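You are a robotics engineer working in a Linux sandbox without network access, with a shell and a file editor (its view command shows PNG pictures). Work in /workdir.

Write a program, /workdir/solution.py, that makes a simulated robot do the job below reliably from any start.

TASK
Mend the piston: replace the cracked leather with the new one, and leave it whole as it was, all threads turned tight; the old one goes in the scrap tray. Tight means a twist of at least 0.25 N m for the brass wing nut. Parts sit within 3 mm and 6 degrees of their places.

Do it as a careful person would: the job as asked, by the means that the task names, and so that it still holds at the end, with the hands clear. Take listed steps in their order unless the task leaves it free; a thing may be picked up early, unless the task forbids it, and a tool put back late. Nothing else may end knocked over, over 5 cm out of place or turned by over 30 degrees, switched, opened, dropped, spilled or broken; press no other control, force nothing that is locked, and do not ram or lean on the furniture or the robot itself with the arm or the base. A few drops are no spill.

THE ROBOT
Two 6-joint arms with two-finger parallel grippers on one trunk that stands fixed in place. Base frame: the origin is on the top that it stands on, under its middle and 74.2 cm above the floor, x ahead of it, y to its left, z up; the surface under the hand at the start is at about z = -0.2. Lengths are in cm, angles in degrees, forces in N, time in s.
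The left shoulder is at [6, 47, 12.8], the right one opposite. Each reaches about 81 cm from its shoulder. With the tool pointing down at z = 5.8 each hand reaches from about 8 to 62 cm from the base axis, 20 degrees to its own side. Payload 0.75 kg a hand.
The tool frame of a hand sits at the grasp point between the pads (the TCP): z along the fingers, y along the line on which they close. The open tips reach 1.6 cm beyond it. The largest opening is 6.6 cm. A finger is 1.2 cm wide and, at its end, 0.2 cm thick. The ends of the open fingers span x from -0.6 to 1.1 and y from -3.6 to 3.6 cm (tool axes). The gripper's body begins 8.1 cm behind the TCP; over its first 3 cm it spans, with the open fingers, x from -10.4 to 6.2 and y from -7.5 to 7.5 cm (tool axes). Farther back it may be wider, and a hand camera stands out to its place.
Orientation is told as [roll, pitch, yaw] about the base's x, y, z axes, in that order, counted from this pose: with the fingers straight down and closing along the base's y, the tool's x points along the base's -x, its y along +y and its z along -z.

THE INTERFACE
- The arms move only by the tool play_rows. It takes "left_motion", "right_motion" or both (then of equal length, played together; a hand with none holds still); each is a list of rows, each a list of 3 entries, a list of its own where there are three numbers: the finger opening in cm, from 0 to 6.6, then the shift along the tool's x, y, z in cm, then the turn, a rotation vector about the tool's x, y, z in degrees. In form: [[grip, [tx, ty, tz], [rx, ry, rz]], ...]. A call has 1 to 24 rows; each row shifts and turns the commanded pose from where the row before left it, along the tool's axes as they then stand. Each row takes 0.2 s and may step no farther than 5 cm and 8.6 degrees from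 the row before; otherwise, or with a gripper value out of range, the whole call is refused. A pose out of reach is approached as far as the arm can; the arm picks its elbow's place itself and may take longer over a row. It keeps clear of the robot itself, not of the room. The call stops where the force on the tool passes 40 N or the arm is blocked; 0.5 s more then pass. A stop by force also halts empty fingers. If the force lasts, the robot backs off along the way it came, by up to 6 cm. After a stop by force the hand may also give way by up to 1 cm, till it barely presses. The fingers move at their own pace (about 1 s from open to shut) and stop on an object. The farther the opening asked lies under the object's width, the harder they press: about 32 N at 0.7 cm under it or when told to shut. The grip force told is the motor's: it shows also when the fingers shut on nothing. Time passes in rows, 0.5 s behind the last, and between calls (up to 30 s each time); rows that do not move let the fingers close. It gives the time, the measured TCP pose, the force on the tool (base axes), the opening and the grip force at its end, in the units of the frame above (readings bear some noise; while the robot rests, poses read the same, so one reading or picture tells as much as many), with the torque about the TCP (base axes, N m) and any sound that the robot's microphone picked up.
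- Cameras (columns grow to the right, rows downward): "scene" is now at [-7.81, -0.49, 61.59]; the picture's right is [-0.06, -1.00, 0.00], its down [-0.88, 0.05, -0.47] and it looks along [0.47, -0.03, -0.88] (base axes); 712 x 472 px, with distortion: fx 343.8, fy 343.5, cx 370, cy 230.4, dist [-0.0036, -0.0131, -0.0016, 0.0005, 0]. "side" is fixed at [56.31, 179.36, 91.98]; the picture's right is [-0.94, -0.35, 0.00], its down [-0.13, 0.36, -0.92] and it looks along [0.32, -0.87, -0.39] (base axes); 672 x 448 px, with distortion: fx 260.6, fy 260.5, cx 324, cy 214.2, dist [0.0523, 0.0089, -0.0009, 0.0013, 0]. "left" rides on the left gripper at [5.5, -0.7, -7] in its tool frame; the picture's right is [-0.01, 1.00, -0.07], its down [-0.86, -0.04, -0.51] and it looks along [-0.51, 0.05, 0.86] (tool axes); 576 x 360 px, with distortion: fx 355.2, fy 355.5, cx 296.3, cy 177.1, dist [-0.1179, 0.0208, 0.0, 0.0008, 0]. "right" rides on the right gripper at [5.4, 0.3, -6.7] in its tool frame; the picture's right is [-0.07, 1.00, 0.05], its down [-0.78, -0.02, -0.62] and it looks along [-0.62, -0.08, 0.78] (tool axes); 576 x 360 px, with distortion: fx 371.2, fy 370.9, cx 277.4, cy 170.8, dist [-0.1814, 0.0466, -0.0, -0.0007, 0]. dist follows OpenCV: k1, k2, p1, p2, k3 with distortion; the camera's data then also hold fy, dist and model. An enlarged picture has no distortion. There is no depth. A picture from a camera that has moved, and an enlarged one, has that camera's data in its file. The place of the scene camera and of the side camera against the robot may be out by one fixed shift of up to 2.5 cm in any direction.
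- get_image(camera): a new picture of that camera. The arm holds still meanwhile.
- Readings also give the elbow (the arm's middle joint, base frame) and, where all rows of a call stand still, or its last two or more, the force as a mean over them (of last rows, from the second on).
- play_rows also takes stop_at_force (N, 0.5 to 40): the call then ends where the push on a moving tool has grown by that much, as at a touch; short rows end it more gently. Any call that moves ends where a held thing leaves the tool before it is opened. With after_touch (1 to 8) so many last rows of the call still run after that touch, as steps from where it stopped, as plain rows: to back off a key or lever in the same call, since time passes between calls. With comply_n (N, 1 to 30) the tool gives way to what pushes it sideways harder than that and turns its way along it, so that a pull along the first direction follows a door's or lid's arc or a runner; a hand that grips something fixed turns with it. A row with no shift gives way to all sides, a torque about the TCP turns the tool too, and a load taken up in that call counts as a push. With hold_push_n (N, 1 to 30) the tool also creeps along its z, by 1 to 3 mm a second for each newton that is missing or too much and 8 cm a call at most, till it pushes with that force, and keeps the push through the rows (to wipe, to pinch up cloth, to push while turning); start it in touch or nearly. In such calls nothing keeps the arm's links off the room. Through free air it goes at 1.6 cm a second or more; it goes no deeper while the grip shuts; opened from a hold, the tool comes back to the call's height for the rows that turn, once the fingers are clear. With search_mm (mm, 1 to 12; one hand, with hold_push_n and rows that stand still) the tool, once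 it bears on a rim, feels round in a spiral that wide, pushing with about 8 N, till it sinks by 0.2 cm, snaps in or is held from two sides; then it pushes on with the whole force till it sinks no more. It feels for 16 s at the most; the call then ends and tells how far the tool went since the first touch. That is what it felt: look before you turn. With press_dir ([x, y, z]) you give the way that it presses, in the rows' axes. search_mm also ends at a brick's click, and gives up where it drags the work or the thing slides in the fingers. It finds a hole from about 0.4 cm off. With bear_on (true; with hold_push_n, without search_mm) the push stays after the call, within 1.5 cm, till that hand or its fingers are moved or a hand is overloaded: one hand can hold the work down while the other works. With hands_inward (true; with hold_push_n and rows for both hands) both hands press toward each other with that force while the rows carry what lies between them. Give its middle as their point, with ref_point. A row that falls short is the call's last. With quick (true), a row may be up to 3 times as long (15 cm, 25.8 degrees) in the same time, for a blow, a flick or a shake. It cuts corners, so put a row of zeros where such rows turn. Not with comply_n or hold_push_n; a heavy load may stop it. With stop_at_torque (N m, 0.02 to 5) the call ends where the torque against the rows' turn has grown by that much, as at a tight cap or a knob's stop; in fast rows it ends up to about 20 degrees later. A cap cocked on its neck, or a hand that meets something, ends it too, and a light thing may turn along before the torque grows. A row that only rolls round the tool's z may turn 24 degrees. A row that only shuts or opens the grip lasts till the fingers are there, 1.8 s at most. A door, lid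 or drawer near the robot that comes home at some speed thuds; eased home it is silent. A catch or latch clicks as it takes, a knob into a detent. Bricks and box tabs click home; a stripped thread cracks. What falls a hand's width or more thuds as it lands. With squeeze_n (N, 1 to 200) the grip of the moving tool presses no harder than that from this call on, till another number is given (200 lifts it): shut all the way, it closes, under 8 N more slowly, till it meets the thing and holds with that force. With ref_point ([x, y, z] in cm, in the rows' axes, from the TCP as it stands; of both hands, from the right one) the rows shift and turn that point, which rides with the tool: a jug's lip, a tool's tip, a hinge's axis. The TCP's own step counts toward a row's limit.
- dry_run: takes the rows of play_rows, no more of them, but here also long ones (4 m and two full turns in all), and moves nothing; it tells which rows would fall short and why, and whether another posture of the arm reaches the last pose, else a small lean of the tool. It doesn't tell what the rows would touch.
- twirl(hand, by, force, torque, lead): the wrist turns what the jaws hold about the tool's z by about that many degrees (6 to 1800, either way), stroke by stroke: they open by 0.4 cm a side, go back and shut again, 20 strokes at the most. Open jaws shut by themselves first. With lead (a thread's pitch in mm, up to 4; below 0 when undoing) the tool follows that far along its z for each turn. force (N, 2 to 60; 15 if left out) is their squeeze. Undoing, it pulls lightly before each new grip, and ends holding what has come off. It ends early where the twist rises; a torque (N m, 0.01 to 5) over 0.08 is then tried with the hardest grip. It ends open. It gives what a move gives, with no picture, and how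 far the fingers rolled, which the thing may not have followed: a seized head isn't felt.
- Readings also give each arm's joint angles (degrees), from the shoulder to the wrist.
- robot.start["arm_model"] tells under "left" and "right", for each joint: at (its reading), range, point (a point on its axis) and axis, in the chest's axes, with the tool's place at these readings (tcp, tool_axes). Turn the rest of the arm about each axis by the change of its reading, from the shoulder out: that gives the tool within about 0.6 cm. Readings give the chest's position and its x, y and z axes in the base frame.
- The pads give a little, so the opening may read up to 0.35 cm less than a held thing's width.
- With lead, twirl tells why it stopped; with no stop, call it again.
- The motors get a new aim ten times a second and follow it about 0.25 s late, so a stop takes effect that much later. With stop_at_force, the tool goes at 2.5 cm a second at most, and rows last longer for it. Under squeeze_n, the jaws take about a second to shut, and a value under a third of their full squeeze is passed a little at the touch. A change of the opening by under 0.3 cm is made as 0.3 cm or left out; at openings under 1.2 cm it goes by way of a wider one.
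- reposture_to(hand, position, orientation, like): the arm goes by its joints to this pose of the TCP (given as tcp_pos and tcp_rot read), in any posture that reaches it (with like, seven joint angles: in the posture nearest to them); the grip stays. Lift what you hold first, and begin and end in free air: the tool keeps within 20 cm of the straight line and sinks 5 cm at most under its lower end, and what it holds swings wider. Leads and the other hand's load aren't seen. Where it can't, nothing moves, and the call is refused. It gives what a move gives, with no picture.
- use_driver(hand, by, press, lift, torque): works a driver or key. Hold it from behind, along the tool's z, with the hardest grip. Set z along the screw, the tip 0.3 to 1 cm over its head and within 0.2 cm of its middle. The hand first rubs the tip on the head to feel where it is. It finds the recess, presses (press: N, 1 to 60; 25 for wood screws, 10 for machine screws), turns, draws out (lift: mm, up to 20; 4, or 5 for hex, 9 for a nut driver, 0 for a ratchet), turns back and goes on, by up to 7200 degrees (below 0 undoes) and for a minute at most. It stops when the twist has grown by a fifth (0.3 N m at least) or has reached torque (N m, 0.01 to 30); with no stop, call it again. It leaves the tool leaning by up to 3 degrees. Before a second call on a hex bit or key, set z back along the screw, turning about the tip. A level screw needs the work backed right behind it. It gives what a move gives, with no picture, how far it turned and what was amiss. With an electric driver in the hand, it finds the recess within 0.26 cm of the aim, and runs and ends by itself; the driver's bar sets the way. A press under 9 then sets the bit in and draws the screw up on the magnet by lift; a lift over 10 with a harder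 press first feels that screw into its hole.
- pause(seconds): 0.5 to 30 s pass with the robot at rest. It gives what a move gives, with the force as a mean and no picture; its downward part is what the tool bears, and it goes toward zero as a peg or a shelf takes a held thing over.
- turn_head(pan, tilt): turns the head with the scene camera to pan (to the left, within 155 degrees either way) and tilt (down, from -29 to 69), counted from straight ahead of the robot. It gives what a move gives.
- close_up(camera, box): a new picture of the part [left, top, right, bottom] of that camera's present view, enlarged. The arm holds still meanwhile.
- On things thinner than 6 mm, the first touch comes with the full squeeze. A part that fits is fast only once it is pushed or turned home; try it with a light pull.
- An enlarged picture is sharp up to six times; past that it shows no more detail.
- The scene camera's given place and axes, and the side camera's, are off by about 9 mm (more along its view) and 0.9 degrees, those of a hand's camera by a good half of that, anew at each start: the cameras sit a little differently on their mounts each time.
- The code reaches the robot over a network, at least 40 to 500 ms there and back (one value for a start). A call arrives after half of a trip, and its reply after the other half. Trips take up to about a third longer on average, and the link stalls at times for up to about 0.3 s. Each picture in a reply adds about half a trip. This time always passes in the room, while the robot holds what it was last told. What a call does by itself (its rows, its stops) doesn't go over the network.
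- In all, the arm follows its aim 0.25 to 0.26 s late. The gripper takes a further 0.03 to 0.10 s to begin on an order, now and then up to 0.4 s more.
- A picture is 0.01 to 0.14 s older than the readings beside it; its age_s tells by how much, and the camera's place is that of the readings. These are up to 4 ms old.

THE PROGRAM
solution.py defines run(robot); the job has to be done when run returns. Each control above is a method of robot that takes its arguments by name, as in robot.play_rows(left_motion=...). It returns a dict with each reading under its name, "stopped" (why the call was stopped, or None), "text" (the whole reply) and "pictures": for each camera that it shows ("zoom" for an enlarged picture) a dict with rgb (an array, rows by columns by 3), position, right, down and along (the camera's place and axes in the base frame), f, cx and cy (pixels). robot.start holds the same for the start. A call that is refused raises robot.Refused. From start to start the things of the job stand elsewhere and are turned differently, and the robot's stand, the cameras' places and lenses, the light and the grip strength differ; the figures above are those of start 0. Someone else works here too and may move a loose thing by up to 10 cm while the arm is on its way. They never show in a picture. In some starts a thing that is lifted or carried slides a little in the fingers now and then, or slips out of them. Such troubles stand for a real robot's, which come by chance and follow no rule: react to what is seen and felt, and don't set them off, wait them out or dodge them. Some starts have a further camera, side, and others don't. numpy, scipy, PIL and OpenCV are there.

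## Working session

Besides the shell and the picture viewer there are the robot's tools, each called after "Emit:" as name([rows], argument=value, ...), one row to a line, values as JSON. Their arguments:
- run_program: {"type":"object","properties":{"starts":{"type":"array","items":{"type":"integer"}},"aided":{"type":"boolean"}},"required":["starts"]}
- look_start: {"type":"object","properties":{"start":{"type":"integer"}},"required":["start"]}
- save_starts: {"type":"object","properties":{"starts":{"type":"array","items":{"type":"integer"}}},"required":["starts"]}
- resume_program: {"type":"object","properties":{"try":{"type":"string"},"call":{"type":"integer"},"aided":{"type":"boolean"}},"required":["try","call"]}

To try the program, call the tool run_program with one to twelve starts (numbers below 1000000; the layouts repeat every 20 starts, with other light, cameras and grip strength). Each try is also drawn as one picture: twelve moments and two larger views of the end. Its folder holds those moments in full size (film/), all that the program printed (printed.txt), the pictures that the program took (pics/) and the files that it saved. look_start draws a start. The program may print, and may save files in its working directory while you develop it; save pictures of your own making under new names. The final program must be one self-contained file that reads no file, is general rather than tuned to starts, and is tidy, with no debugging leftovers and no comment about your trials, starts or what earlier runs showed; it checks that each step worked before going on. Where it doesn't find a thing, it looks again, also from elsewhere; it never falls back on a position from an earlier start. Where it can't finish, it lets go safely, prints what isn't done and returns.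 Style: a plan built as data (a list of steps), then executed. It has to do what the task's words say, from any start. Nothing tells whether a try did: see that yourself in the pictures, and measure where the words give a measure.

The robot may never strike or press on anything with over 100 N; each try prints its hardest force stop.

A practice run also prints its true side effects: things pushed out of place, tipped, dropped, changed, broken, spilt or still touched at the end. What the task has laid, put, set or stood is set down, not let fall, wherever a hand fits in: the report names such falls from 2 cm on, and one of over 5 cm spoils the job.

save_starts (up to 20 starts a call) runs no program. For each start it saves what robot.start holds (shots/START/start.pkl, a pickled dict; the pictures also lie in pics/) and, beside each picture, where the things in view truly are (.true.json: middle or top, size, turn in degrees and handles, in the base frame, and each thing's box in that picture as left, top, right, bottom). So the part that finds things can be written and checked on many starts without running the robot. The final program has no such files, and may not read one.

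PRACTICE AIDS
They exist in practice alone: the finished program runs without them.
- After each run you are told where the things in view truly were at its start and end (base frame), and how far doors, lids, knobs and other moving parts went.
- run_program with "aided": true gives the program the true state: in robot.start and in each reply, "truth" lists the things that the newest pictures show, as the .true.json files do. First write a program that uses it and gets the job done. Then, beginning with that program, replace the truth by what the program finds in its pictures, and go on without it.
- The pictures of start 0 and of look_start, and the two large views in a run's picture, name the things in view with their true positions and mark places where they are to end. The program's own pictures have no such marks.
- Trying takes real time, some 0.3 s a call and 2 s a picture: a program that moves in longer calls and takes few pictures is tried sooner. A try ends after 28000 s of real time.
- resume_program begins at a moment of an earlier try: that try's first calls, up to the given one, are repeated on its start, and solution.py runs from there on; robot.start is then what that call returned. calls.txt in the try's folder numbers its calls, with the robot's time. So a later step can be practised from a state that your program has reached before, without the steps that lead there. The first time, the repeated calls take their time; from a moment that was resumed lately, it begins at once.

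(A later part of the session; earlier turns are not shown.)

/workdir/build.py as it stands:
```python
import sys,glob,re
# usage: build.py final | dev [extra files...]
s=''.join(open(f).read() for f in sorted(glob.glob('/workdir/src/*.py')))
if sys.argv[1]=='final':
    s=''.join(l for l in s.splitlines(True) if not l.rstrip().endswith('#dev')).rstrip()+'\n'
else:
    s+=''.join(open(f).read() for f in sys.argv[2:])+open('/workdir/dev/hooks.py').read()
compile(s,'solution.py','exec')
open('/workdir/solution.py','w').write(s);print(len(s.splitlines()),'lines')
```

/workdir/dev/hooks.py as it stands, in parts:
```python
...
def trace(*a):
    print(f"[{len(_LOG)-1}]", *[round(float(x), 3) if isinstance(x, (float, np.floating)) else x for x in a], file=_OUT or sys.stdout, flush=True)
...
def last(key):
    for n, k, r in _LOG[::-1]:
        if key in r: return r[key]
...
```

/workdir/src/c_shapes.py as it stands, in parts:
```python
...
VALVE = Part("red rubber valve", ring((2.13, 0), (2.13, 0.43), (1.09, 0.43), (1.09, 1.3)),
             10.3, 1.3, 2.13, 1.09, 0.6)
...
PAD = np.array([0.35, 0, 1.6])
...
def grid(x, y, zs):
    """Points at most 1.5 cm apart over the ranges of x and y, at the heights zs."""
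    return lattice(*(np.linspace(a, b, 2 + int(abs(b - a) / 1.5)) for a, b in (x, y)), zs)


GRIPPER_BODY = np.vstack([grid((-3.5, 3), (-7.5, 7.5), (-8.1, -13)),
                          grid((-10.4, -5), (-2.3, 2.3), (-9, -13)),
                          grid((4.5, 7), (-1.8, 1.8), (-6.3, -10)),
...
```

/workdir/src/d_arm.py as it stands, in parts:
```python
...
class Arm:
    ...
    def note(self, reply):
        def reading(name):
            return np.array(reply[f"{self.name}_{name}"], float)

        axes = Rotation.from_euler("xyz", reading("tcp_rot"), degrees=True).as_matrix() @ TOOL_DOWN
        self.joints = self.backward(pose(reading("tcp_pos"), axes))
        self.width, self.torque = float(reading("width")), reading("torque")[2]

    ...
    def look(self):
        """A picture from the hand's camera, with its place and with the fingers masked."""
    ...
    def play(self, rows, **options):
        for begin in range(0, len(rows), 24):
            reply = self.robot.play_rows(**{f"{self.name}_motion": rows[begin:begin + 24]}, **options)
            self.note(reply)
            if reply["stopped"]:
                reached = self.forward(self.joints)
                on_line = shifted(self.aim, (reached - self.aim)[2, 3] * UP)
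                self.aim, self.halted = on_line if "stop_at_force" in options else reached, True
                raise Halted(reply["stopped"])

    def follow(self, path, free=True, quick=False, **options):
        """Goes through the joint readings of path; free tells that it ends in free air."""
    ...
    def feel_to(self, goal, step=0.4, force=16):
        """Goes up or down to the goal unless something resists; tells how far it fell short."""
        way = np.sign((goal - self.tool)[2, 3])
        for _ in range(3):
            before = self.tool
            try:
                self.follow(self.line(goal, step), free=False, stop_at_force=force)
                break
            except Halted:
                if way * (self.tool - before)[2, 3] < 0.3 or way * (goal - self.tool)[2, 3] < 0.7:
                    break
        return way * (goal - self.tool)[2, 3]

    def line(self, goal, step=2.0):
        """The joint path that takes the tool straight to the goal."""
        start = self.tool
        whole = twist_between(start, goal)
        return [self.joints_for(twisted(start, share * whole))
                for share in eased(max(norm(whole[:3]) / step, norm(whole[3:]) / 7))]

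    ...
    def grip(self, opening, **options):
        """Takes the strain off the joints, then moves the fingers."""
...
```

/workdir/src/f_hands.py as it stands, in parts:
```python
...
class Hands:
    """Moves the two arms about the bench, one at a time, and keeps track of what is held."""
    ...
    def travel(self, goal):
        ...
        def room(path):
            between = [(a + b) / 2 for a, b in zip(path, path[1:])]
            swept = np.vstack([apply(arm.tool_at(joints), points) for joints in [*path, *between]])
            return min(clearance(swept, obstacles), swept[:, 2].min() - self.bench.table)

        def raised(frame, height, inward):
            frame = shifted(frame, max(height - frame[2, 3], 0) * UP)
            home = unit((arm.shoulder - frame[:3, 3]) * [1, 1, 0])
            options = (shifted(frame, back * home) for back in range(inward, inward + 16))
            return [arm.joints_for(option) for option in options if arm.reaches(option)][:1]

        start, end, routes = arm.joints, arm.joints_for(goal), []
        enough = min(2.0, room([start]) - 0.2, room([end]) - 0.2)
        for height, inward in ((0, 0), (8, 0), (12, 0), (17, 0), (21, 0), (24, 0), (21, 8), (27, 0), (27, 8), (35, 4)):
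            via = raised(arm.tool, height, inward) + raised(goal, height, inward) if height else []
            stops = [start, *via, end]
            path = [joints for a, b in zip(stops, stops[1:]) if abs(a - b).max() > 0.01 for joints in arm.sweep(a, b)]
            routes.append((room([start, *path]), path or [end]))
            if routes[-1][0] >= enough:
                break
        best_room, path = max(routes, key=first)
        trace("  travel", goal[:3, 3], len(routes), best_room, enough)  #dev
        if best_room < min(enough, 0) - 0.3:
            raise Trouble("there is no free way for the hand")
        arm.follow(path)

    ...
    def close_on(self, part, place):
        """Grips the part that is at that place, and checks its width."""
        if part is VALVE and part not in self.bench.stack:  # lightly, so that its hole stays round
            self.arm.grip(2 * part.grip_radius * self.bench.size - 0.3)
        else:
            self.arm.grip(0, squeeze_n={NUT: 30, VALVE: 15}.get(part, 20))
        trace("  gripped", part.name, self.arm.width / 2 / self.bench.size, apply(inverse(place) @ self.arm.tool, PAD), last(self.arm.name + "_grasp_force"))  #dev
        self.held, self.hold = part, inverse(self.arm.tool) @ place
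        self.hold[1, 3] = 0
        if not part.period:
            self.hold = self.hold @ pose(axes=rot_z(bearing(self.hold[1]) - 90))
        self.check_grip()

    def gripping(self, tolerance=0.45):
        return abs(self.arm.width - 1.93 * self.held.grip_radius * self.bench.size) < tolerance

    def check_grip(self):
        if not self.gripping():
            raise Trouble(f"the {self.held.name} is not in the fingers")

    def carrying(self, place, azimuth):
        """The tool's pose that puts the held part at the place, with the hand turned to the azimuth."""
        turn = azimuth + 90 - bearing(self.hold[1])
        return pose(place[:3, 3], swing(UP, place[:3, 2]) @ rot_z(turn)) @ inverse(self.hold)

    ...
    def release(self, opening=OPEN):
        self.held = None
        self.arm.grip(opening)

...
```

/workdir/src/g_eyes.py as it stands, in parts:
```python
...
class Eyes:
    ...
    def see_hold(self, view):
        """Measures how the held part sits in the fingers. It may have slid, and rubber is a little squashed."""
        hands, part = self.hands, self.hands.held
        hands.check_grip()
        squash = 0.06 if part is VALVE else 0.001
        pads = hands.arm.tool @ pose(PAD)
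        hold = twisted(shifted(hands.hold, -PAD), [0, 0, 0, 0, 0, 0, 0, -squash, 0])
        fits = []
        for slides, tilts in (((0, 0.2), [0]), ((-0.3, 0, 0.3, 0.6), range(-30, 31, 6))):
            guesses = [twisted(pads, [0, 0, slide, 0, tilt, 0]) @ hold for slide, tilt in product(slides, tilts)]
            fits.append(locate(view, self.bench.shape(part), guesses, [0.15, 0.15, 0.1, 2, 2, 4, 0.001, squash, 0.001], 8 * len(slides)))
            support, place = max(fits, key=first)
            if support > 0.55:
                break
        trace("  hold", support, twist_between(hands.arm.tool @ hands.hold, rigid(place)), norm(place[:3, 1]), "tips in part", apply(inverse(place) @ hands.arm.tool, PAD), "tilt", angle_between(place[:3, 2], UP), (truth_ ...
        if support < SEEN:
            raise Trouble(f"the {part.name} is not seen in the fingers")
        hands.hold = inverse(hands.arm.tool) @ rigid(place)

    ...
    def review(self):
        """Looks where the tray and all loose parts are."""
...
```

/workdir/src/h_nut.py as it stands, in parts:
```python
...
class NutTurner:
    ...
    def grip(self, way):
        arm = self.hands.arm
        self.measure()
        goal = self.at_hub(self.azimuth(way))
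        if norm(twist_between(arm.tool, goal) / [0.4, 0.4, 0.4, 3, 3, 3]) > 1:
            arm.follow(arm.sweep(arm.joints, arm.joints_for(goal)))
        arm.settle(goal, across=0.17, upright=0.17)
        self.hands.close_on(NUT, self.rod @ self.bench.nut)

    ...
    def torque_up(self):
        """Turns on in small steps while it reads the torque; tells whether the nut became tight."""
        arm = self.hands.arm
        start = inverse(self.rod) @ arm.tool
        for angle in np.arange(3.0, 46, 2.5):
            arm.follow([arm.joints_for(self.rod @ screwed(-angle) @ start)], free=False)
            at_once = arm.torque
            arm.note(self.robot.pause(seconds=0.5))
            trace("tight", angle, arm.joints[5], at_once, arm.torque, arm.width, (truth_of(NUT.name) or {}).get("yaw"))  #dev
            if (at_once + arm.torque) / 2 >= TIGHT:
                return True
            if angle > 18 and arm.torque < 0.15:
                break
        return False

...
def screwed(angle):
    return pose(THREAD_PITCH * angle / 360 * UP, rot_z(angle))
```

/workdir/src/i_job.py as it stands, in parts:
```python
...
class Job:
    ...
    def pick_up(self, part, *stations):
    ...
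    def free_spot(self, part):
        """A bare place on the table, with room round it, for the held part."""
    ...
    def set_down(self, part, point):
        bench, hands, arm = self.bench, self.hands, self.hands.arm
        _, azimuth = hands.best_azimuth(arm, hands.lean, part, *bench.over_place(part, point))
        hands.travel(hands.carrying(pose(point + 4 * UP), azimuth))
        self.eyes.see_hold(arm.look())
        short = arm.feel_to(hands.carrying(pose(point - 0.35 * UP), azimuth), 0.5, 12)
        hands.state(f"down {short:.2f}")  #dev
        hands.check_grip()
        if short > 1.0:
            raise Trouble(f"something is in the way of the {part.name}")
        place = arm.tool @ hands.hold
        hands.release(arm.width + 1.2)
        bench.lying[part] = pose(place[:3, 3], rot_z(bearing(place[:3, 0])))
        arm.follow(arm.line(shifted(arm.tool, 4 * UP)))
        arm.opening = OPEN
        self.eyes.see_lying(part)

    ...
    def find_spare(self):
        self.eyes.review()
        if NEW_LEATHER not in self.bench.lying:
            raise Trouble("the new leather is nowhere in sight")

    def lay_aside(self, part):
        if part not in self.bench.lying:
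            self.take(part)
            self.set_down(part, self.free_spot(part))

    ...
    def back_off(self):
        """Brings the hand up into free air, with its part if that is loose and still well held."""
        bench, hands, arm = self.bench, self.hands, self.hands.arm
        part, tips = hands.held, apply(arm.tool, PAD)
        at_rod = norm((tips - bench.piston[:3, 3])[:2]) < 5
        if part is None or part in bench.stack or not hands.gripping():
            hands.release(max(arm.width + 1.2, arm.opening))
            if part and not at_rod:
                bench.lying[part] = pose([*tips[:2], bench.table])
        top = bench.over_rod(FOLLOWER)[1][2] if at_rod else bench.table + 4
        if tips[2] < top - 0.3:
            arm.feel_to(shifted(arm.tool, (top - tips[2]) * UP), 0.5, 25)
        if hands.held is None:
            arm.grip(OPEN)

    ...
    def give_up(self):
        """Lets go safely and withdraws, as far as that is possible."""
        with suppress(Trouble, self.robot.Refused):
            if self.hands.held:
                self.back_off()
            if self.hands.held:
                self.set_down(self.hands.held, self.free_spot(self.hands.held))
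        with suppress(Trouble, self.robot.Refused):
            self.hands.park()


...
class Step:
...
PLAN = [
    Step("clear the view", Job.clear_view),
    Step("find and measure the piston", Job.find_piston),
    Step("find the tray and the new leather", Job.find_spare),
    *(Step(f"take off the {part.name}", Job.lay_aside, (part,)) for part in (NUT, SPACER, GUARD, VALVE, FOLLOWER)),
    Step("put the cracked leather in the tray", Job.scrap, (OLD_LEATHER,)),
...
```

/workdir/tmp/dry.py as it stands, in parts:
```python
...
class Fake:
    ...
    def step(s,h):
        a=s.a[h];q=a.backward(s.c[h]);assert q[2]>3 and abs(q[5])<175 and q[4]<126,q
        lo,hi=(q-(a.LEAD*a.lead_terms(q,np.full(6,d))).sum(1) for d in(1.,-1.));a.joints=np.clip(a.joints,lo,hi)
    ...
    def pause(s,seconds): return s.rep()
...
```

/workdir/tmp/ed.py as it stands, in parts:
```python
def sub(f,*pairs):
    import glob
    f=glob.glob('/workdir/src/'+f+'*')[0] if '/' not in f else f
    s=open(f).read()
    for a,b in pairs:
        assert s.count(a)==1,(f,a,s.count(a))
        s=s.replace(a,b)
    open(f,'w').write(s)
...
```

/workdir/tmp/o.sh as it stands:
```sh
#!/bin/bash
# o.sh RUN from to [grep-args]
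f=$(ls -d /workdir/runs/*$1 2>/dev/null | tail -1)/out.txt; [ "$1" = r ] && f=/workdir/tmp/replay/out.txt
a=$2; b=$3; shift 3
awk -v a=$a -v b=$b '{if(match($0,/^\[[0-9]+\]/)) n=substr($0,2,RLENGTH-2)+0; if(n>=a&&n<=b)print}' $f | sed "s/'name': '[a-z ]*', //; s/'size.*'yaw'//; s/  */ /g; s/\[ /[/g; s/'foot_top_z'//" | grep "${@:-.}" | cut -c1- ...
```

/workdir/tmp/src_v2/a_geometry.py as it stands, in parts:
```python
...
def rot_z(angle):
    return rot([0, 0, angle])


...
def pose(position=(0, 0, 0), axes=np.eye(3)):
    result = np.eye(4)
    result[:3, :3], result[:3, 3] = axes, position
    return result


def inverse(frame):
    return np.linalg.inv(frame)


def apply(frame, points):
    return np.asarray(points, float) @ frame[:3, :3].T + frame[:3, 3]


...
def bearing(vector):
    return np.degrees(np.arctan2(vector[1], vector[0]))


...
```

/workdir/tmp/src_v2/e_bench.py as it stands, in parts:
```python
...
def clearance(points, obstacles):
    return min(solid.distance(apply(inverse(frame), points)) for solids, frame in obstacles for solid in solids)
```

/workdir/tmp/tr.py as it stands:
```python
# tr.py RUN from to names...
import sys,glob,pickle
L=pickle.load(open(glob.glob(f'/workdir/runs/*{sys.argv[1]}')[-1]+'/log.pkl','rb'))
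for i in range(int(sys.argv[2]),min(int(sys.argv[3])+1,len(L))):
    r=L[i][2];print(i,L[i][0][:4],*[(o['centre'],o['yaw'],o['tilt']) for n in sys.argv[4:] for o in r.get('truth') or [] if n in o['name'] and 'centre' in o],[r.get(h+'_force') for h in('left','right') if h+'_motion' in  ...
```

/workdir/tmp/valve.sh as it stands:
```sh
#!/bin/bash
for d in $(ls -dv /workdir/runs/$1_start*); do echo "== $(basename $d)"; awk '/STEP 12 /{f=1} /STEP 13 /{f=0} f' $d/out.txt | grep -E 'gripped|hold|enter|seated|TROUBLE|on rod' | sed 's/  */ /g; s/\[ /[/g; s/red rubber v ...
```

```bash
cd /workdir && for d in $(ls -dv runs/01[569]_start*); do echo "$(basename $d) $(awk '/STEP 7 /{f=1} /STEP 8 /{f=0} f' $d/out.txt | grep -E 'gripped|hold' | sed 's/  */ /g; s/\[[^]]*\]//g; s/red rubber valve//; s/tips.*//' | tr '\n' ' ') || $(awk '/STEP 12 /{f=1} /STEP 13 /{f=0} f' $d/out.txt | grep -E 'gripped|hold' | head -2| sed 's/  */ /g; s/\[[^]]*\]//g; s/red rubber valve//; s/tips.*//' | tr '\n' ' ') n=$(awk '/STEP 12 /{f=1} /STEP 13 /{f=0} f' $d/out.txt | grep -c 'enter 0.6')"; done; tmp/o.sh 019_start13 312 400 -E 'enter|seated|STEP' | head -12; tmp/o.sh 019_start14 148 175 -v -e free -e settle; cat tmp/resume.py
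```

```text
015_start0  gripped  1.065  15.4  hold 0.616  1.001   ||  gripped  0.963  2.8  hold 0.607  0.874   n=2
015_start1  gripped  1.053  12.1  hold 0.637  1.007   ||  gripped  0.866  9.1  hold 0.626  0.897   n=1
016_start2  gripped  1.047  12.2  hold 0.629  0.997   ||  gripped  0.902  1.8  hold 0.552  0.847   n=1
016_start3  gripped  1.067  16.2  hold 0.684  1.002   ||  gripped  0.959  1.1  hold 0.602  0.875   n=1
016_start4  gripped  1.027  12.8  hold 0.659  0.999   ||  gripped  0.929  2.7  hold 0.607  0.878   n=1
016_start5  gripped  1.072  13.6  hold 0.596  1.011   ||  gripped  0.911  4.1  hold 0.549  0.819   n=10
016_start6  gripped  1.075  12.0  hold 0.56  0.995   ||  gripped  1.022  1.3  hold 0.514  0.904   n=1
016_start7  gripped  1.062  13.2  hold 0.667  0.998   ||  gripped  0.982  1.2  hold 0.668  0.9   n=1
016_start8  gripped  1.053  12.7  hold 0.635  1.001   ||  gripped  0.997  1.0  hold 0.59  0.917   n=1
016_start9  gripped  1.045  13.4  hold 0.646  1.009   ||  gripped  0.957  1.3  hold 0.637  0.901   n=1
016_start10  gripped  1.035  12.4  hold 0.535  0.981   ||  gripped  0.913  1.9  hold 0.512  0.876   n=1
016_start11  gripped  1.068  13.3  hold 0.644  1.002   ||  gripped  1.003  1.4  hold 0.573  0.93   n=1
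019_start12  gripped  1.046  15.9  hold 0.635  1.008   ||  gripped  0.921  2.5  hold 0.609  0.87   n=1
019_start13  gripped  1.066  13.6  hold 0.673  1.002   ||  gripped  0.898  3.4  hold 0.636  0.826   n=6
019_start14  gripped  1.054  14.2  gripped  1.031  14.5  hold 0.632  1.004   ||  gripped  0.961  1.4  hold 0.6  0.919   n=1
019_start15  gripped  1.075  16.3  hold 0.608  1.001   ||  gripped  0.892  1.7  hold 0.641  0.816   n=1
019_start16  gripped  1.064  15.9  hold 0.682  1.006   ||  gripped  0.943  1.9  hold 0.646  0.859   n=1
019_start17  gripped  1.073  15.8  hold 0.567  1.007   ||  gripped  0.946  2.1  hold 0.574  0.869   n=1
019_start18  gripped  1.048  13.6  hold 0.656  1.003   ||  gripped  0.901  1.7  hold 0.598  0.828   n=1
019_start19  gripped  1.066  15.9  hold 0.609  1.009   ||  gripped  0.894  2.0  hold 0.556  0.822   n=3
[312] enter 0.6 0.50 [0. 0.14] [-0.02 -0.14 15.91] w 1.84 F [0.0, -1.4, 11.5] T -0.03 spin 2 t 581.2
[316] enter 0.6 -0.11 [-0.01 -0.11] [-0.06 0.1 15.31] w 2.05 F [0.9, -4.5, 1.7] T 0.0 spin 2 t 586.5
[317] enter 1.2 -0.09 [-0.03 -0.09] [-0.04 0.09 14.73] w 2.14 F [1.1, -3.3, 1.6] T 0.04 spin 2 t 588.5
[318] seated 0.25 [-0.04 0. 10.66] w 2.14 F [0.2, -1.3, 10.0] T 0.01 spin 2 t 591.8
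[321] STEP 13 mount steel valve guard 595.5
[332] enter 0.6 0.43 [0. 0.07] [0.1 -0.04 16.12] w 4.19 F [1.3, -2.4, 10.1] T -0.07 spin 2 t 616.7
[336] enter 0.6 0.43 [-0.01 0.01] [0.08 0.01 16.1 ] w 4.19 F [0.2, -3.0, 1.9] T 0.0 spin 2 t 622.1
[342] enter 0.6 -0.16 [0. -0.06] [0.06 0.08 15.55] w 4.19 F [-0.1, 0.2, -1.2] T 0.01 spin 2 t 629.4
[343] enter 1.2 -0.22 [0.06 -0.04] [0.02 0.05 14.89] w 4.19 F [-0.3, -1.1, -0.6] T -0.03 spin 2 t 631.5
[344] seated 0.07 [0.05 0.05 12.06] w 4.16 F [0.6, -2.5, 12.2] T -0.02 spin 2 t 634.3
[347] STEP 14 mount white spacer 637.3
[358] enter 0.6 0.04 [0.02 -0.05] [0.07 0.07 15.59] w 2.23 F [0.6, -2.8, 1.9] T 0.01 spin 2 t 657.8
[150] lying steel valve guard 0.815 [0.03 0. 0.03 0.06 0.14 0. ] -0.112
[150] STEP 7 lay_aside red rubber valve 308.0
[150] grasp left 0 0.0 1.842
[150] travel [27.43 2.6 19.91] 4 2.071 2.0
[152] rod 0.644 284 [-0.09 0.03 0.05 -0.05 -0.13 0.2 ]
[152] on rod red rubber valve 0.715 [0.03 0.02 0.1 0.39 -0.46 -0. ]
[154] gripped red rubber valve 1.054 [-0.07 0. 0.67] 14.2
[155] STOPPED play_rows stopped in row 8 (left hand): the held thing left the tool; the commanded pose is now the measured one
[156] STOPPED play_rows stopped in row 6 (left hand): the force on the tool changed by as much as was asked; the commanded pose now lies on the row's line, as far along a
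[156] lifted [0.11 0.06 14.14] w 1.01 F [3.3, -5.3, 7.9] T 0.09 spin -2 t 323.7
[156] TROUBLE the red rubber valve is not in the fingers
[158] NOTE play_rows {'left hand out of reach, approached as far as the arm can': 'row 11 (row 11: joint 5 at its end (1 is at the shoulder); short by 0.4 cm and 0.0 degr
[159] NOTE play_rows {'left hand out of reach, approached as far as the arm can': 'row 1 (row 1: joint 5 at its end (1 is at the shoulder); short by 0.8 cm and 2.0 degree
[160] travel [19.76 31.17 25.81] 1 3.875 2.0
[162] leaflet 0.323 [44.81 -6.32 -0.34] -2.0
[162] tray 0.497 [27.79 -17.08 -0.34] 99.522 [12. 10.41 2.62]
[163] search new leather 0.878 [12.72 17.6 -0.01] [12.9, 17.6, 0.7]
[164] on rod red rubber valve 0.558 [0.03 0.1 0.06 -0.34 -0.29 -0.01]
[165] search steel valve guard 0.826 [23.12 22.26 -0.5 ] [23.1, 22.3, 0.6]
[166] search white spacer 0.829 [30.55 16.32 -0.39] [30.7, 16.4, 0.4]
[167] search brass wing nut 0.693 [14.04 4.12 -0.22] [14.4, 4.1, 1.2]
[167] grasp left 0 0.0 1.842
[167] travel [27.43 2.6 19.91] 1 2.39 2.0
[169] rod 0.635 282 [-0.08 0.02 0.04 -0.05 -0.17 0.22]
[169] on rod red rubber valve 0.722 [0.02 0.02 0.06 0.21 -0.1 0. ]
[173] gripped red rubber valve 1.031 [-0.04 -0.04 0.66] 14.5
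[174] lifted [-0.05 -0.01 17.93] w 2.21 F [-3.2, 6.6, -3.2] T 0.02 spin -2 t 355.4
[174] travel [36.82 23.76 5.92] 5 1.739 1.539
# resume.py RUN STEP : writes dev/resume.py
import sys,glob,base64
run=glob.glob(f'/workdir/runs/*{sys.argv[1]}')[-1]
open('/workdir/dev/resume.py','w').write(f"_RESUME=({sys.argv[2]},{base64.b64encode(open(f'{run}/state_{sys.argv[2]}.pkl','rb').read())!r})\n")
print([l for l in open(run+'/out.txt') if f'STEP {sys.argv[2]} ' in l])
```

```bash
cd /workdir && python tmp/resume.py 019_start13 12 && cat > dev/x_valve.py <<'E'

_V=[None]
def _close_on(self, part, place):
    kind,under,sq,pre=_V[0]
    d=2*part.grip_radius*self.bench.size
    if pre: self.arm.grip(d+pre)
    try: self.arm.grip(max(d-under,0), squeeze_n=sq)
    except Halted: trace("HALT")
    trace("  gripped", _V[0], d-self.arm.width, last(self.arm.name + "_grasp_force"), apply(inverse(place) @ self.arm.tool, PAD))
    self.held, self.hold = part, inverse(self.arm.tool) @ place
    self.hold[1, 3] = 0
    self.hold = self.hold @ pose(axes=rot_z(bearing(self.hold[1]) - 90))
Hands.close_on=_close_on
Hands.check_grip=lambda s:None
def _x(self, part):
    spot=self.bench.lying[part][:3,3].copy(); spot[2]=self.bench.table
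    for v in [('boss',.2,1,0),('boss',.12,1,0),('boss',9,1,0),('boss',9,1,.4),('boss',.12,200,.3),('boss',.2,200,.3),('disc',.2,1,0),('disc',9,1,0),('disc',9,1,.4),('disc',.3,200,.3),('disc',9,3,0)]:
        _V[0]=v
        object.__setattr__(part,'grip_radius',1.09 if v[0]=='boss' else 2.13)
        object.__setattr__(part,'grip_height',.6 if v[0]=='boss' else .12)
        try:
            self.pick_up(part)
            trace("  lifted", 2*part.grip_radius*self.bench.size-self.hands.arm.width, last("left_grasp_force"))
            self.set_down(part, spot)
        except Trouble as t:
            trace("TROUBLE",t); self.hands.release(); self.back_off(); self.bench.lying[part]=pose(spot)
    raise SystemExit
PLAN[11]=Step("x",_x,(VALVE,))
E
python build.py dev dev/resume.py dev/x_valve.py
```

```text
['[260] STEP 12 mount red rubber valve 507.1\n']
1781 lines
```

Emit:
resume_program(try="019_start13", call=260, aided=true)

```text
start 13: the program ran to its end; ended at 701 s after 129 calls; force stops 0; side effects: none; picture: runs/020_start13/film.png
truly, at the start (base frame, cm): new leather middle [23.3, 0.2, 0.5], turned -141.0 degrees; brass follower middle [18.8, 8.3, 8.9], turned -85.0 degrees; red rubber valve middle [18.8, 8.3, 10.8], turned -85.0 degrees; steel valve guard middle [18.8, 8.3, 12.2], turned -85.0 degrees; white spacer middle [18.8, 8.3, 13.5], turned -85.0 degrees; brass wing nut middle [18.8, 8.3, 15.3], turned -85.0 degrees; cracked leather middle [18.8, 8.3, 8.1], turned -85.0 degrees; scrap tray top [22.8, -12.8, 0.1], turned -95.0 degrees; scrap tray middle [22.8, -12.8, 1.1], turned -95.0 degrees; piston leaflet middle [47.0, -0.1, 13.5], turned -72.0 degrees
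truly, at the end (base frame, cm): new leather middle [18.8, 8.3, 8.1], turned -143.0 degrees; brass follower middle [18.8, 8.3, 8.9], turned -84.0 degrees; red rubber valve middle [8.3, 23.4, 0.3], turned -85.0 degrees; steel valve guard middle [28.1, 28.4, 0.4], turned -53.0 degrees; white spacer middle [7.1, 14.8, 0.2], turned -101.0 degrees; brass wing nut middle [19.1, 22.3, 0.9], turned -86.0 degrees; cracked leather middle [22.7, -12.4, 0.9], turned -87.0 degrees; scrap tray top [22.8, -12.8, 0.1], turned -95.0 degrees; scrap tray middle [22.8, -12.8, 1.1], turned -95.0 degrees; piston leaflet middle [47.5, 0.4, 13.5], turned -74.0 degrees
```

```bash
cd /workdir && tmp/o.sh 020_start13 0 400 -E 'gripped|lifted|hold|HALT|TROUBLE|Error|STOP' | sed 's/tips in part//' | cut -c1-130
```

```text
[4] STOPPED play_rows stopped in row 2 (left hand): the held thing left the tool; the commanded pose is now the measured one
[4] HALT
[4] gripped ('boss', 0.2, 1, 0) 0.139 1.2 [0.03 -0.03 0.57]
[6] lifted 0.139 0.9
[8] hold 0.659 [0.02 0.01 -0.1 0.09 1.61 0.21] 0.935  [-0.01 -0.01 0.67] tilt 1.611 1 1
[16] gripped ('boss', 0.12, 1, 0) 0.089 0.7 [0.01 -0.07 0.59]
[17] lifted 0.089 1.1
[19] hold 0.663 [-0. 0.01 -0.04 0.28 1.35 -0.32] 0.955  [-0.01 -0.01 0.63] tilt 1.39 1 1
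[27] gripped ('boss', 9, 1, 0) 0.419 3.5 [0.05 0. 0.59]
[28] lifted 0.419 3.1
[30] hold 0.674 [0.01 0.01 -0.05 -0.21 1.17 0.84] 0.818  [0.03 -0.01 0.64] tilt 1.182 1 1
[31] STOPPED play_rows stopped in row 12 (left hand): the force on the tool changed by as much as was asked; the commanded pose no
[40] gripped ('boss', 9, 1, 0.4) 0.369 3.0 [0.02 -0.06 0.62]
[41] lifted 0.369 3.1
[43] hold 0.645 [0.01 0.01 -0.09 -0.31 1.24 0.65] 0.835  [-0.01 -0.02 0.71] tilt 1.309 1 1
[52] gripped ('boss', 0.12, 200, 0.3) 0.299 2.2 [0.01 -0.01 0.63]
[53] lifted 0.299 2.2
[55] hold 0.659 [0.02 0.02 -0.04 0.11 0.93 0.3 ] 0.895  [-0.02 -0.02 0.66] tilt 0.808 1 1
[64] gripped ('boss', 0.2, 200, 0.3) 0.349 2.2 [0.07 0.01 0.56]
[65] lifted 0.349 2.0
[67] hold 0.661 [0.03 0.02 -0.07 0.34 1.18 0.63] 0.873  [0.03 -0.01 0.64] tilt 1.406 1 1
[75] gripped ('disc', 0.2, 1, 0) 0.266 0.8 [-0.02 0.01 0.04]
[76] lifted 0.286 0.6
[78] hold 0.666 [-0.01 0.01 -0.1 -0.08 1.15 0.26] 0.967  [-0.01 -0.01 0.14] tilt 1.213 1 1
[79] STOPPED play_rows stopped in row 12 (left hand): the force on the tool changed by as much as was asked; the commanded pose no
[87] gripped ('disc', 9, 1, 0) 0.356 0.7 [-0.01 0.04 0.11]
[88] lifted 0.356 1.4
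[90] hold 0.667 [-0.01 0.01 -0.08 0.02 1.06 -0.13] 0.951  [-0.01 -0.01 0.19] tilt 1.235 1 1
[99] gripped ('disc', 9, 1, 0.4) 0.386 1.3 [0.08 0.03 0.14]
[100] STOPPED play_rows stopped in row 5 (left hand): the held thing left the tool; the commanded pose is now the measured one
[100] TROUBLE stopped in row 5 (left hand): the held thing left the tool; the commanded pose is now the measured one
[109] gripped ('disc', 0.3, 200, 0.3) 0.286 0.5 [0.08 0.04 0.03]
[110] lifted 0.266 1.2
[112] hold 0.637 [0.01 0.01 -0.09 0.6 1.62 0.99] 0.969  [-0.05 -0. 0.12] tilt 1.755 1 1
[113] STOPPED play_rows stopped in row 12 (left hand): the force on the tool changed by as much as was asked; the commanded pose n
[121] gripped ('disc', 9, 3, 0) 0.796 2.6 [0.01 0.02 0.08]
[122] lifted 0.796 2.4
[124] hold 0.65 [0. 0.01 -0.04 0.42 0.95 -0.15] 0.85  [0. -0.01 0.11] tilt 0.918 1 1
[125] STOPPED play_rows stopped in row 12 (left hand): the force on the tool changed by as much as was asked; the commanded pose n
```

```bash
cd /workdir && python - <<'E'
import pickle,numpy as np
L=pickle.load(open('runs/019_start14/log.pkl','rb'))
print(L[0][2]['arm_model']['left']['range'])
for i in range(151,162):
    r=L[i][2]
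    if 'left_tcp_pos' in r: print(i,L[i][0],r.get('left_tcp_pos'),r.get('left_tcp_rot'),r.get('left_force'),r.get('left_joint angles'),r.get('left_width'),[ (o['centre']) for o in r.get('truth') or [] if 'red' in o['name']], len(L[i][1].get('left_motion',[])))
print(L[157][1]);print(L[158][1]);print(L[159][1])
E
grep -c 'enter 0.6' runs/017_start5/out.txt runs/018_start5/out.txt
```

```text
[[-175.0, 175.0], [-104.0, 70.0], [0.0, 0.0], [2.0, 178.0], [-175.0, 175.0], [-105.0, 126.0], [-175.0, 175.0]]
151 play_rows [27.76, 3.48, 20.33] [-1.1, 1.3, -61.1] [-3.3, 6.5, -2.0] [62.9, 28.1, 0.0, 54.6, 1.1, 98.7, 1.9] 6.6 [[27.5, 3.0, 11.7]] 18
153 play_rows [27.95, 3.25, 13.52] [-1.4, 1.2, -61.0] [0.4, -1.5, 2.6] [62.8, 28.4, 0.0, 67.1, 1.4, 85.7, 1.6] 6.6 [[27.5, 3.0, 11.7]] 9
154 play_rows [27.9, 3.21, 13.5] [-1.4, 1.1, -61.1] [-0.3, -0.3, 3.2] [62.8, 28.3, 0.0, 67.2, 1.4, 85.5, 1.6] 2.26 [[27.5, 3.0, 11.7]] 2
155 play_rows [27.83, 3.41, 16.89] [-1.3, 1.1, -61.2] [0.5, -1.4, 0.4] [62.8, 27.5, 0.0, 62.2, 1.4, 91.4, 1.6] 1.01 [[27.5, 3.0, 11.7]] 17
156 play_rows [27.86, 3.37, 16.93] [-1.2, 4.2, -60.7] [3.3, -5.3, 7.9] [62.8, 30.3, 0.0, 57.5, 1.3, 96.4, 2.2] 1.01 [[27.5, 3.0, 11.7]] 11
157 play_rows [27.81, 3.47, 18.85] [-1.0, 6.1, -60.4] [-3.1, 6.6, -2.6] [62.8, 32.2, 0.0, 50.6, 1.3, 103.2, 2.7] 2.21 [[27.5, 3.0, 11.7]] 2
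158 play_rows [27.99, 3.26, 23.24] [-0.6, 9.8, -60.0] [1.3, -4.7, 1.6] [62.9, 44.3, 0.0, 20.3, 1.3, 125.2, 3.5] 2.21 [[27.5, 3.0, 11.7]] 13
159 play_rows [27.99, 3.24, 22.89] [-0.6, 10.3, -60.0] [-0.7, 1.8, -2.0] [62.9, 44.4, 0.0, 21.0, 1.3, 124.9, 3.5] 2.21 [[27.5, 3.0, 11.7]] 2
160 reposture_to [28.05, 3.24, 22.72] [-0.5, 10.4, -59.9] [-0.4, 2.8, -2.6] [62.9, 44.4, 0.0, 21.5, 1.2, 124.6, 3.5] 2.21 [[27.5, 3.0, 11.7]] 0
161 play_rows [19.6, 31.52, 26.08] [-1.5, -3.6, -45.9] [2.2, -2.3, 2.1] [47.4, -31.0, 0.0, 112.5, 1.4, 94.9, 1.5] 6.58 [[27.5, 3.0, 11.7]] 19
{'left_motion': [[0.0, [0.05, 0.02, -1.44], [-0.15, 2.69, -0.78]], [2.21, [0.0, 0.0, 0.0], [0.0, 0.0, 0.0]]]}
{'left_motion': [[2.21, [0.09, -0.03, -1.33], [-0.22, 2.93, -0.34]], [2.21, [0.05, -0.01, -0.44], [-0.01, 0.01, 0.03]], [2.21, [0.06, -0.0, -0.45], [-0.0, -0.0, 0.03]], [2.21, [0.06, -0.01, -0.44], [-0.01, -0.0, 0.02]], [2.21, [0.06, -0.0, -0.45], [-0.01, -0.0, 0.02]], [2.21, [0.05, -0.01, -0.45], [-0.01, -0.0, 0.03]], [2.21, [0.06, 0.0, -0.44], [-0.01, -0.0, 0.03]], [2.21, [0.06, -0.0, -0.45], [-0.01, -0.0, 0.02]], [2.21, [0.06, -0.01, -0.44], [-0.01, -0.0, 0.03]], [2.21, [0.06, 0.0, -0.45], [-0.01, -0.0, 0.03]], [2.21, [0.03, -0.0, -0.22], [-0.01, -0.0, 0.01]], [2.21, [0.01, -0.0, -0.07], [0.0, -0.0, 0.0]], [2.21, [0.0, -0.0, -0.02], [0.0, -0.0, -0.0]]], 'quick': False, 'stop_at_force': 25}
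{'left_motion': [[2.21, [-0.03, 0.02, -0.65], [-0.2, 2.58, -0.68]], [6.6, [0.0, 0.0, 0.0], [0.0, 0.0, 0.0]]]}
runs/017_start5/out.txt:0
runs/018_start5/out.txt:0
```

```bash
cd /workdir && cat runs/0*/out.txt | grep STOPPED | sed 's/^[^:]*: //; s/[0-9.]\+/N/g' | sort | uniq -c | sort -rn | cut -c1-330
```

```text
     76 the force on the tool changed by as much as was asked; the commanded pose now lies on the row's line, as far along as the tool got
     21 the torque grew by the amount asked; the commanded pose is now the measured one
      7 the held thing left the tool; the commanded pose is now the measured one
      1 the held thing left the tool; the commanded pose is now the measured one | clock: N left_tcp_pos: [N, N, N] left_tcp_rot: [-N, N, N] left_force: [-N, N, -N] left_torque: [-N, -N, N] left_width: N left_grasp_force: N left_joint angles: [N, N, N, N, -N, N, N] left_elbow: [N, N, N] right_tcp_pos: [N, -
      1 the force on the tool passed its limit at N N (the readings are from after the stop); the commanded pose is now the measured one
      1 the arm was blocked; the commanded pose is now the measured one
```

```bash
cd /workdir && python - <<'E'
import json,glob
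for s in range(20):
    seen={}
    for f in glob.glob(f'shots/{s}/pics/*.true.json'):
        d=json.load(open(f)); d=d if isinstance(d,list) else d.get('things',d)
        for o in d:
            if 'centre' in o: seen.setdefault(o['name'],o)
    def g(n):
        o=seen.get(n); return (o['centre'][0],o['centre'][1],int(o['yaw']),o['tilt']) if o else None
    print(s,'P',g('brass wing nut'),seen['brass wing nut']['foot_top_z'][1] if 'brass wing nut' in seen else None,'L',g('new leather'),'T',g('scrap tray'),'leaf',g('piston leaflet'),[ (n,o['centre'][:2]) for n,o in seen.items() if n not in('brass wing nut','new leather','scrap tray','piston leaflet','brass follower','red rubber valve','steel valve guard','white spacer','cracked leather') and o['centre'][0]<60 and abs(o['centre'][1])<60])
E
grep -l 'held thing left' runs/*/out.txt; grep -B2 'held thing left' runs/015_start1/out.txt | cut -c1-150
```

```text
0 P (16.9, 4.7, -94, 0) 16.3 L (24.7, 15.8, -55, 0) T (17.1, -16.3, -96, 0) leaf (40.8, -3.9, -89, 0) []
1 P (31.6, 0.1, -92, 0) 17.7 L (44.2, 0.8, 174, 0) T (30.3, -24.1, -93, 0) leaf None []
2 P (28.2, 5.5, -95, 0) 14.9 L (23.1, 16.7, 23, 0) T (27.2, -14.9, -99, 0) leaf (48.0, 12.9, -97, 0) []
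3 P (20.5, 0.6, -92, 0) 16.1 L (9.0, -9.3, -129, 0) T (20.8, -19.2, -91, 0) leaf (46.2, -0.8, -110, 0) []
4 P (28.3, 2.9, -96, 0) 16.5 L (33.3, 20.5, 4, 0) T (26.6, -16.7, -96, 0) leaf (46.4, -0.9, -100, 0) []
5 P (25.1, -2.0, -93, 0) 17.1 L (17.7, -1.2, 180, 0) T (26.1, -22.2, -101, 0) leaf None []
6 P (24.9, -4.7, -95, 0) 16.9 L (37.6, -0.3, -121, 0) T (14.0, 3.7, 175, 0) leaf (52.9, -17.2, -94, 0) []
7 P (24.1, 3.1, -92, 0) 14.9 L (8.9, 11.0, -85, 0) T (23.9, -17.0, -89, 0) leaf (45.5, 9.8, -77, 0) []
8 P (26.7, 2.9, -92, 0) 17.3 L (14.6, -3.2, 137, 0) T (26.1, -20.8, -94, 0) leaf (44.6, 10.2, -87, 0) []
9 P (25.3, -0.9, -84, 0) 16.1 L (26.2, 18.2, -103, 0) T (29.2, -21.0, -78, 0) leaf (53.8, 15.1, -70, 0) []
10 P (30.6, 6.0, -94, 0) 16.3 L (19.6, 4.0, -173, 0) T (29.4, -17.0, -84, 0) leaf (50.7, 14.9, -105, 0) []
11 P (18.1, -6.0, -96, 0) 17.0 L (11.5, 11.5, -171, 0) T (16.2, -29.3, -109, 0) leaf (38.7, 0.7, -98, 0) []
12 P (25.9, -1.7, -83, 0) 16.5 L (18.1, -12.4, 129, 0) T (27.4, -24.9, -73, 0) leaf (52.4, -5.0, -89, 0) []
13 P (18.8, 8.3, -85, 0) 16.6 L (23.3, 0.2, -141, 0) T (22.8, -12.8, -95, 0) leaf (47.0, -0.1, -72, 0) []
14 P (27.5, 3.0, -91, 0) 17.7 L (12.9, 17.6, 142, 0) T (28.3, -17.1, -80, 0) leaf (53.9, -4.3, -91, 0) []
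15 P (29.4, 5.1, -83, 0) 15.2 L (11.6, 23.3, -178, 0) T (32.8, -16.9, -85, 0) leaf (56.0, 3.5, -73, 0) []
16 P (24.4, 8.4, -85, 0) 15.7 L (34.3, -2.2, 25, 0) T (27.8, -12.1, -67, 0) leaf (52.0, 2.7, -89, 0) []
17 P (17.7, 3.2, -89, 0) 15.6 L (11.1, 20.7, -5, 0) T (17.6, -21.0, -99, 0) leaf (38.5, 5.0, -95, 0) []
18 P (18.8, 3.4, -85, 0) 15.0 L (19.4, 18.1, 140, 0) T (21.7, -17.1, -97, 0) leaf (40.1, 6.2, -80, 0) []
19 P (15.8, -2.3, -83, 0) 14.9 L (15.6, 26.5, 50, 0) T (19.2, -22.7, -85, 0) leaf (41.0, 0.2, -69, 0) []
runs/006_start13/out.txt
runs/008_start13/out.txt
runs/015_start1/out.txt
runs/019_start13/out.txt
runs/019_start14/out.txt
runs/020_start13/out.txt
[102]     comes [-0.17 -0.17 16.78] w 2.0 F [-3.4, -5.6, -3.1] T 0.0 spin -90 t 227.7
[103]   travel [18.54 -4.39  5.89] 4 0.777 0.683
[104] STOPPED play_rows stopped in row 20 (right hand): the held thing left the tool; the commanded pose is now the measured one
[104] NOTE play_rows {'heard': 'thud'}
[104] TROUBLE stopped in row 20 (right hand): the held thing left the tool; the commanded pose is now the measured one
```

```bash
cd /workdir && grep -B3 -A1 'held thing left' runs/006_start13/out.txt runs/008_start13/out.txt -h | cut -c1-200; python tmp/tr.py 020_start13 98 103 red;  python - <<'E'
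import pickle
L=pickle.load(open('runs/020_start13/log.pkl','rb'))
for i in (99,100): print(L[i][2]['left_tcp_pos'],L[i][2]['left_width'],L[i][2]['clock'])
L=pickle.load(open('runs/015_start1/log.pkl','rb'))
for i in (103,104): print(L[i][2]['right_tcp_pos'],L[i][2]['right_width'],L[i][2]['clock'],len(L[i][1]['right_motion']))
E
```

```text
[133] turned tip [ 0.04  0.01 15.56] w 1.91 23.7 F [2.4, -2.2, 4.4] T [-0.12, 0.03, -0.09] spin -105.236 clock 234.0
[134] NOTE play_rows {"left joints allow a turn about the tool's z of": [340.0, -10.0]}
[134] turned tip [ 0.05  0.02 15.58] w 1.91 23.8 F [1.5, -0.1, 2.9] T [-0.12, -0.05, -0.07] spin -165.41 clock 236.8
[135] STOPPED play_rows stopped in row 5 (left hand): the held thing left the tool; the commanded pose is now the measured one | clock: 238.8 left_tcp_pos: [18.75, 8.15, 17.98] left_tcp_rot: [-2.5, 1.
[135] NOTE play_rows {"left joints allow a turn about the tool's z of": [340.0, -10.0], 'stopped in row 5 (left hand)': 'the held thing left the tool; the commanded pose is now the measured one'}
[135] Traceback (most recent call last):
--
    ~~~~~~~~~^^^^^^^^
  File "solution.py", line 625, in send
    raise Halted(reply["stopped"])
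<run_path>.Halted: stopped in row 5 (left hand): the held thing left the tool; the commanded pose is now the measured one

--
[175] gripped tip [ 0.08 -0.02 15.11] w 1.91 29.9 F [-1.4, 4.0, 1.9] T [0.18, 0.15, -0.01] spin 74.062 clock 279.9
[177] turned tip [ 0.04 -0.01 15.2 ] w 1.91 30.0 F [2.2, -12.3, 4.0] T [-0.34, 0.1, 0.0] spin -94.969 clock 288.1
[178] pulled tip [ 0.05  0.01 15.66] w 1.91 29.9 F [0.3, -4.1, -6.0] T [0.0, 0.12, 0.09] spin -81.811 clock 290.0
[179] STOPPED play_rows stopped in row 5 (left hand): the held thing left the tool; the commanded pose is now the measured one
[179] Traceback (most recent call last):
--
    ~~~~~~~~~^^^^^^^^^^^^^^^^^^^
  File "solution.py", line 644, in send
    raise Halted(reply["stopped"])
<run_path>.Halted: stopped in row 5 (left hand): the held thing left the tool; the commanded pose is now the measured one

98 play ([8.3, 23.3, 0.3], -85.0, 0) [[0.0, -0.2, 0.1]]
99 play ([8.3, 23.3, 0.3], -86.0, 0) [[0.3, -1.5, 0.8]]
100 play ([8.3, 23.3, 0.3], -86.0, 0) [[-0.8, 0.9, -0.6]]
101 play ([8.3, 23.3, 0.3], -86.0, 0) [[-0.7, -1.1, -2.5]]
102 play ([8.3, 23.3, 0.3], -86.0, 0) [[-1.6, 1.2, -4.4]]
103 play ([8.3, 23.3, 0.3], -86.0, 0) [[-0.7, 1.8, -2.7]]
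[8.26, 22.47, 1.38] 3.93 658.5
[8.37, 22.5, 5.42] 2.09 660.6
[31.23, 0.43, 20.07] 2.0 229.6 5
[18.36, -3.78, 7.02] 0.0 235.4 21
```

```bash
cd /workdir/tmp && rm -rf src_v3 && cp -r ../src src_v3 && cat ed.py && python - <<'E'
from ed import *
sub('d_',('''                self.aim, self.halted = on_line if "stop_at_force" in options else reached, True
''','''                self.aim, self.halted = reached if "measured" in reply["stopped"] else on_line, True
'''),
('''        way = np.sign((goal - self.tool)[2, 3])
        for _ in range(3):
            before = self.tool
            try:
                self.follow(self.line(goal, step), free=False, stop_at_force=force)
                break
            except Halted:
                if way * (self.tool - before)[2, 3] < 0.3 or way * (goal - self.tool)[2, 3] < 0.7:
                    break
''','''        way = np.sign((goal - self.tool)[2, 3])
        leverage = np.sin(np.radians(min(self.joints[2], 90))) ** 2  # friction reads higher on a stretched arm
        for _ in range(3):
            before = self.tool
            try:
                self.follow(self.line(goal, step), free=False, stop_at_force=float(min(force / leverage, 36)))
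                break
            except Halted as stop:
                gained, left = way * (self.tool - before)[2, 3], way * (goal - self.tool)[2, 3]
                if "asked" not in str(stop) or gained < 0.3 or left < 0.7:
                    break
'''))
sub('c_',('grid((-10.4, -5), (-2.3, 2.3), (-9, -13))','grid((-10.8, -5), (-2.3, 2.3), (-9, -12, -15))'))
sub('f_',('''            return min(clearance(swept, obstacles), swept[:, 2].min() - self.bench.table)
''','''            return np.array([clearance(swept, [each]) for each in obstacles] + [swept[:, 2].min() - self.bench.table])
'''),
('''        enough = min(2.0, room([start]) - 0.2, room([end]) - 0.2)
''','''        enough = np.minimum(room([start]), room([end])).clip(max=2.7) - 0.2
'''),
('''            routes.append((room([start, *path]), path or [end]))
            if routes[-1][0] >= enough:
                break
        best_room, path = max(routes, key=first)
        trace("  travel", goal[:3, 3], len(routes), best_room, enough)  #dev
        if best_room < min(enough, 0) - 0.3:
''','''            gaps = room([start, *path])
            overlap = (enough.clip(max=0) - gaps).max(initial=0)
            routes.append(((overlap, (enough - gaps).max()), path or [end]))
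            if (gaps >= enough).all():
                break
        (overlap, _), path = min(routes, key=first)
        trace("  travel", goal[:3, 3], len(routes), *min(routes, key=first)[0], enough.min())  #dev
        if overlap > 0.3:
'''),
('''            self.arm.grip(2 * part.grip_radius * self.bench.size - 0.3)
''','''            with suppress(Halted):  # the rubber may give way faster than the fingers close
                self.arm.grip(2 * part.grip_radius * self.bench.size - 0.27, squeeze_n=1)
'''))
sub('h_',('''        arm = self.hands.arm
        start = inverse(self.rod) @ arm.tool
        for angle in np.arange(3.0, 46, 2.5):''','''        arm = self.hands.arm
        start, spin, nut = inverse(self.rod) @ arm.tool, arm.joints[5], self.bench.nut
        for angle in np.arange(3.0, 46, 2.5):'''),
('''            arm.note(self.robot.pause(seconds=0.5))
''','''            arm.note(self.robot.pause(seconds=0.5))
            self.bench.nut = nut @ screwed(spin - arm.joints[5])
'''))
sub('i_',('''        if part is None or part in bench.stack or not hands.gripping():
''','''        if part is VALVE:  # held by position, so only shutting the fingers tells whether it is there
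            arm.grip(0)
        if part is None or part in bench.stack or not hands.gripping():
'''))
E
grep -n "feel_to" ../src/*.py | cut -c1-170
```

```text
def sub(f,*pairs):
    import glob
    f=glob.glob('/workdir/src/'+f+'*')[0] if '/' not in f else f
    s=open(f).read()
    for a,b in pairs:
        assert s.count(a)==1,(f,a,s.count(a))
        s=s.replace(a,b)
    open(f,'w').write(s)
def between(f,a,b,new):
    import glob
    f=glob.glob('/workdir/src/'+f+'*')[0] if '/' not in f else f
    s=open(f).read();i=s.index(a);j=s.index(b,i) if b else len(s)
    open(f,'w').write(s[:i]+new+s[j:])
../src/d_arm.py:181:    def feel_to(self, goal, step=0.4, force=16):
../src/h_nut.py:74:        if not hands.gripping(0.17) or hands.arm.feel_to(shifted(start, 0.4 * UP), 0.3) > 0.26:
../src/h_nut.py:78:        return hands.arm.feel_to(shifted(start, (2.4 - self.bench.nut_gap) * UP), 0.3) < 0.5 and hands.gripping()
../src/i_job.py:42:        short = hands.arm.feel_to(shifted(hands.arm.tool, norm(high - low) * rod[:3, 2]), 0.5, 25)
../src/i_job.py:84:        short = arm.feel_to(hands.carrying(pose(point - 0.35 * UP), azimuth), 0.5, 12)
../src/i_job.py:108:                short = arm.feel_to(shifted(on_tip, -depth * UP), 0.2, 25)
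../src/i_job.py:166:        short = hands.arm.feel_to(seated, 0.5)
../src/i_job.py:203:            arm.feel_to(shifted(arm.tool, (top - tips[2]) * UP), 0.5, 25)
```

```bash
cd /workdir/tmp && python - <<'E'
from ed import *
sub('f_',('''        return abs(self.arm.width - 1.93 * self.held.grip_radius * self.bench.size) < tolerance
''','''        excess = self.arm.width - 1.93 * self.held.grip_radius * self.bench.size
        return -tolerance - 0.4 * (self.held is VALVE) < excess < tolerance
'''))
sub('i_',('''        self.eyes.see_hold(arm.look())
        short = arm.feel_to(hands.carrying(pose(point - 0.35''','''        hands.check_grip()
        with suppress(Trouble):  # it can be set down by feel alone
            self.eyes.see_hold(arm.look())
        short = arm.feel_to(hands.carrying(pose(point - 0.35'''),
('''                    self.eyes.review()
                step.action''','''                    self.eyes.review()
                if count > 1 and self.hands.held:  # for a fresh grip
                    self.lay_aside(self.hands.held)
                step.action'''),
('''                self.set_down(self.hands.held, self.free_spot(self.hands.held))
''','''                self.lay_aside(self.hands.held)
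'''))
E
cd .. && python build.py dev
```

```text
1765 lines
```

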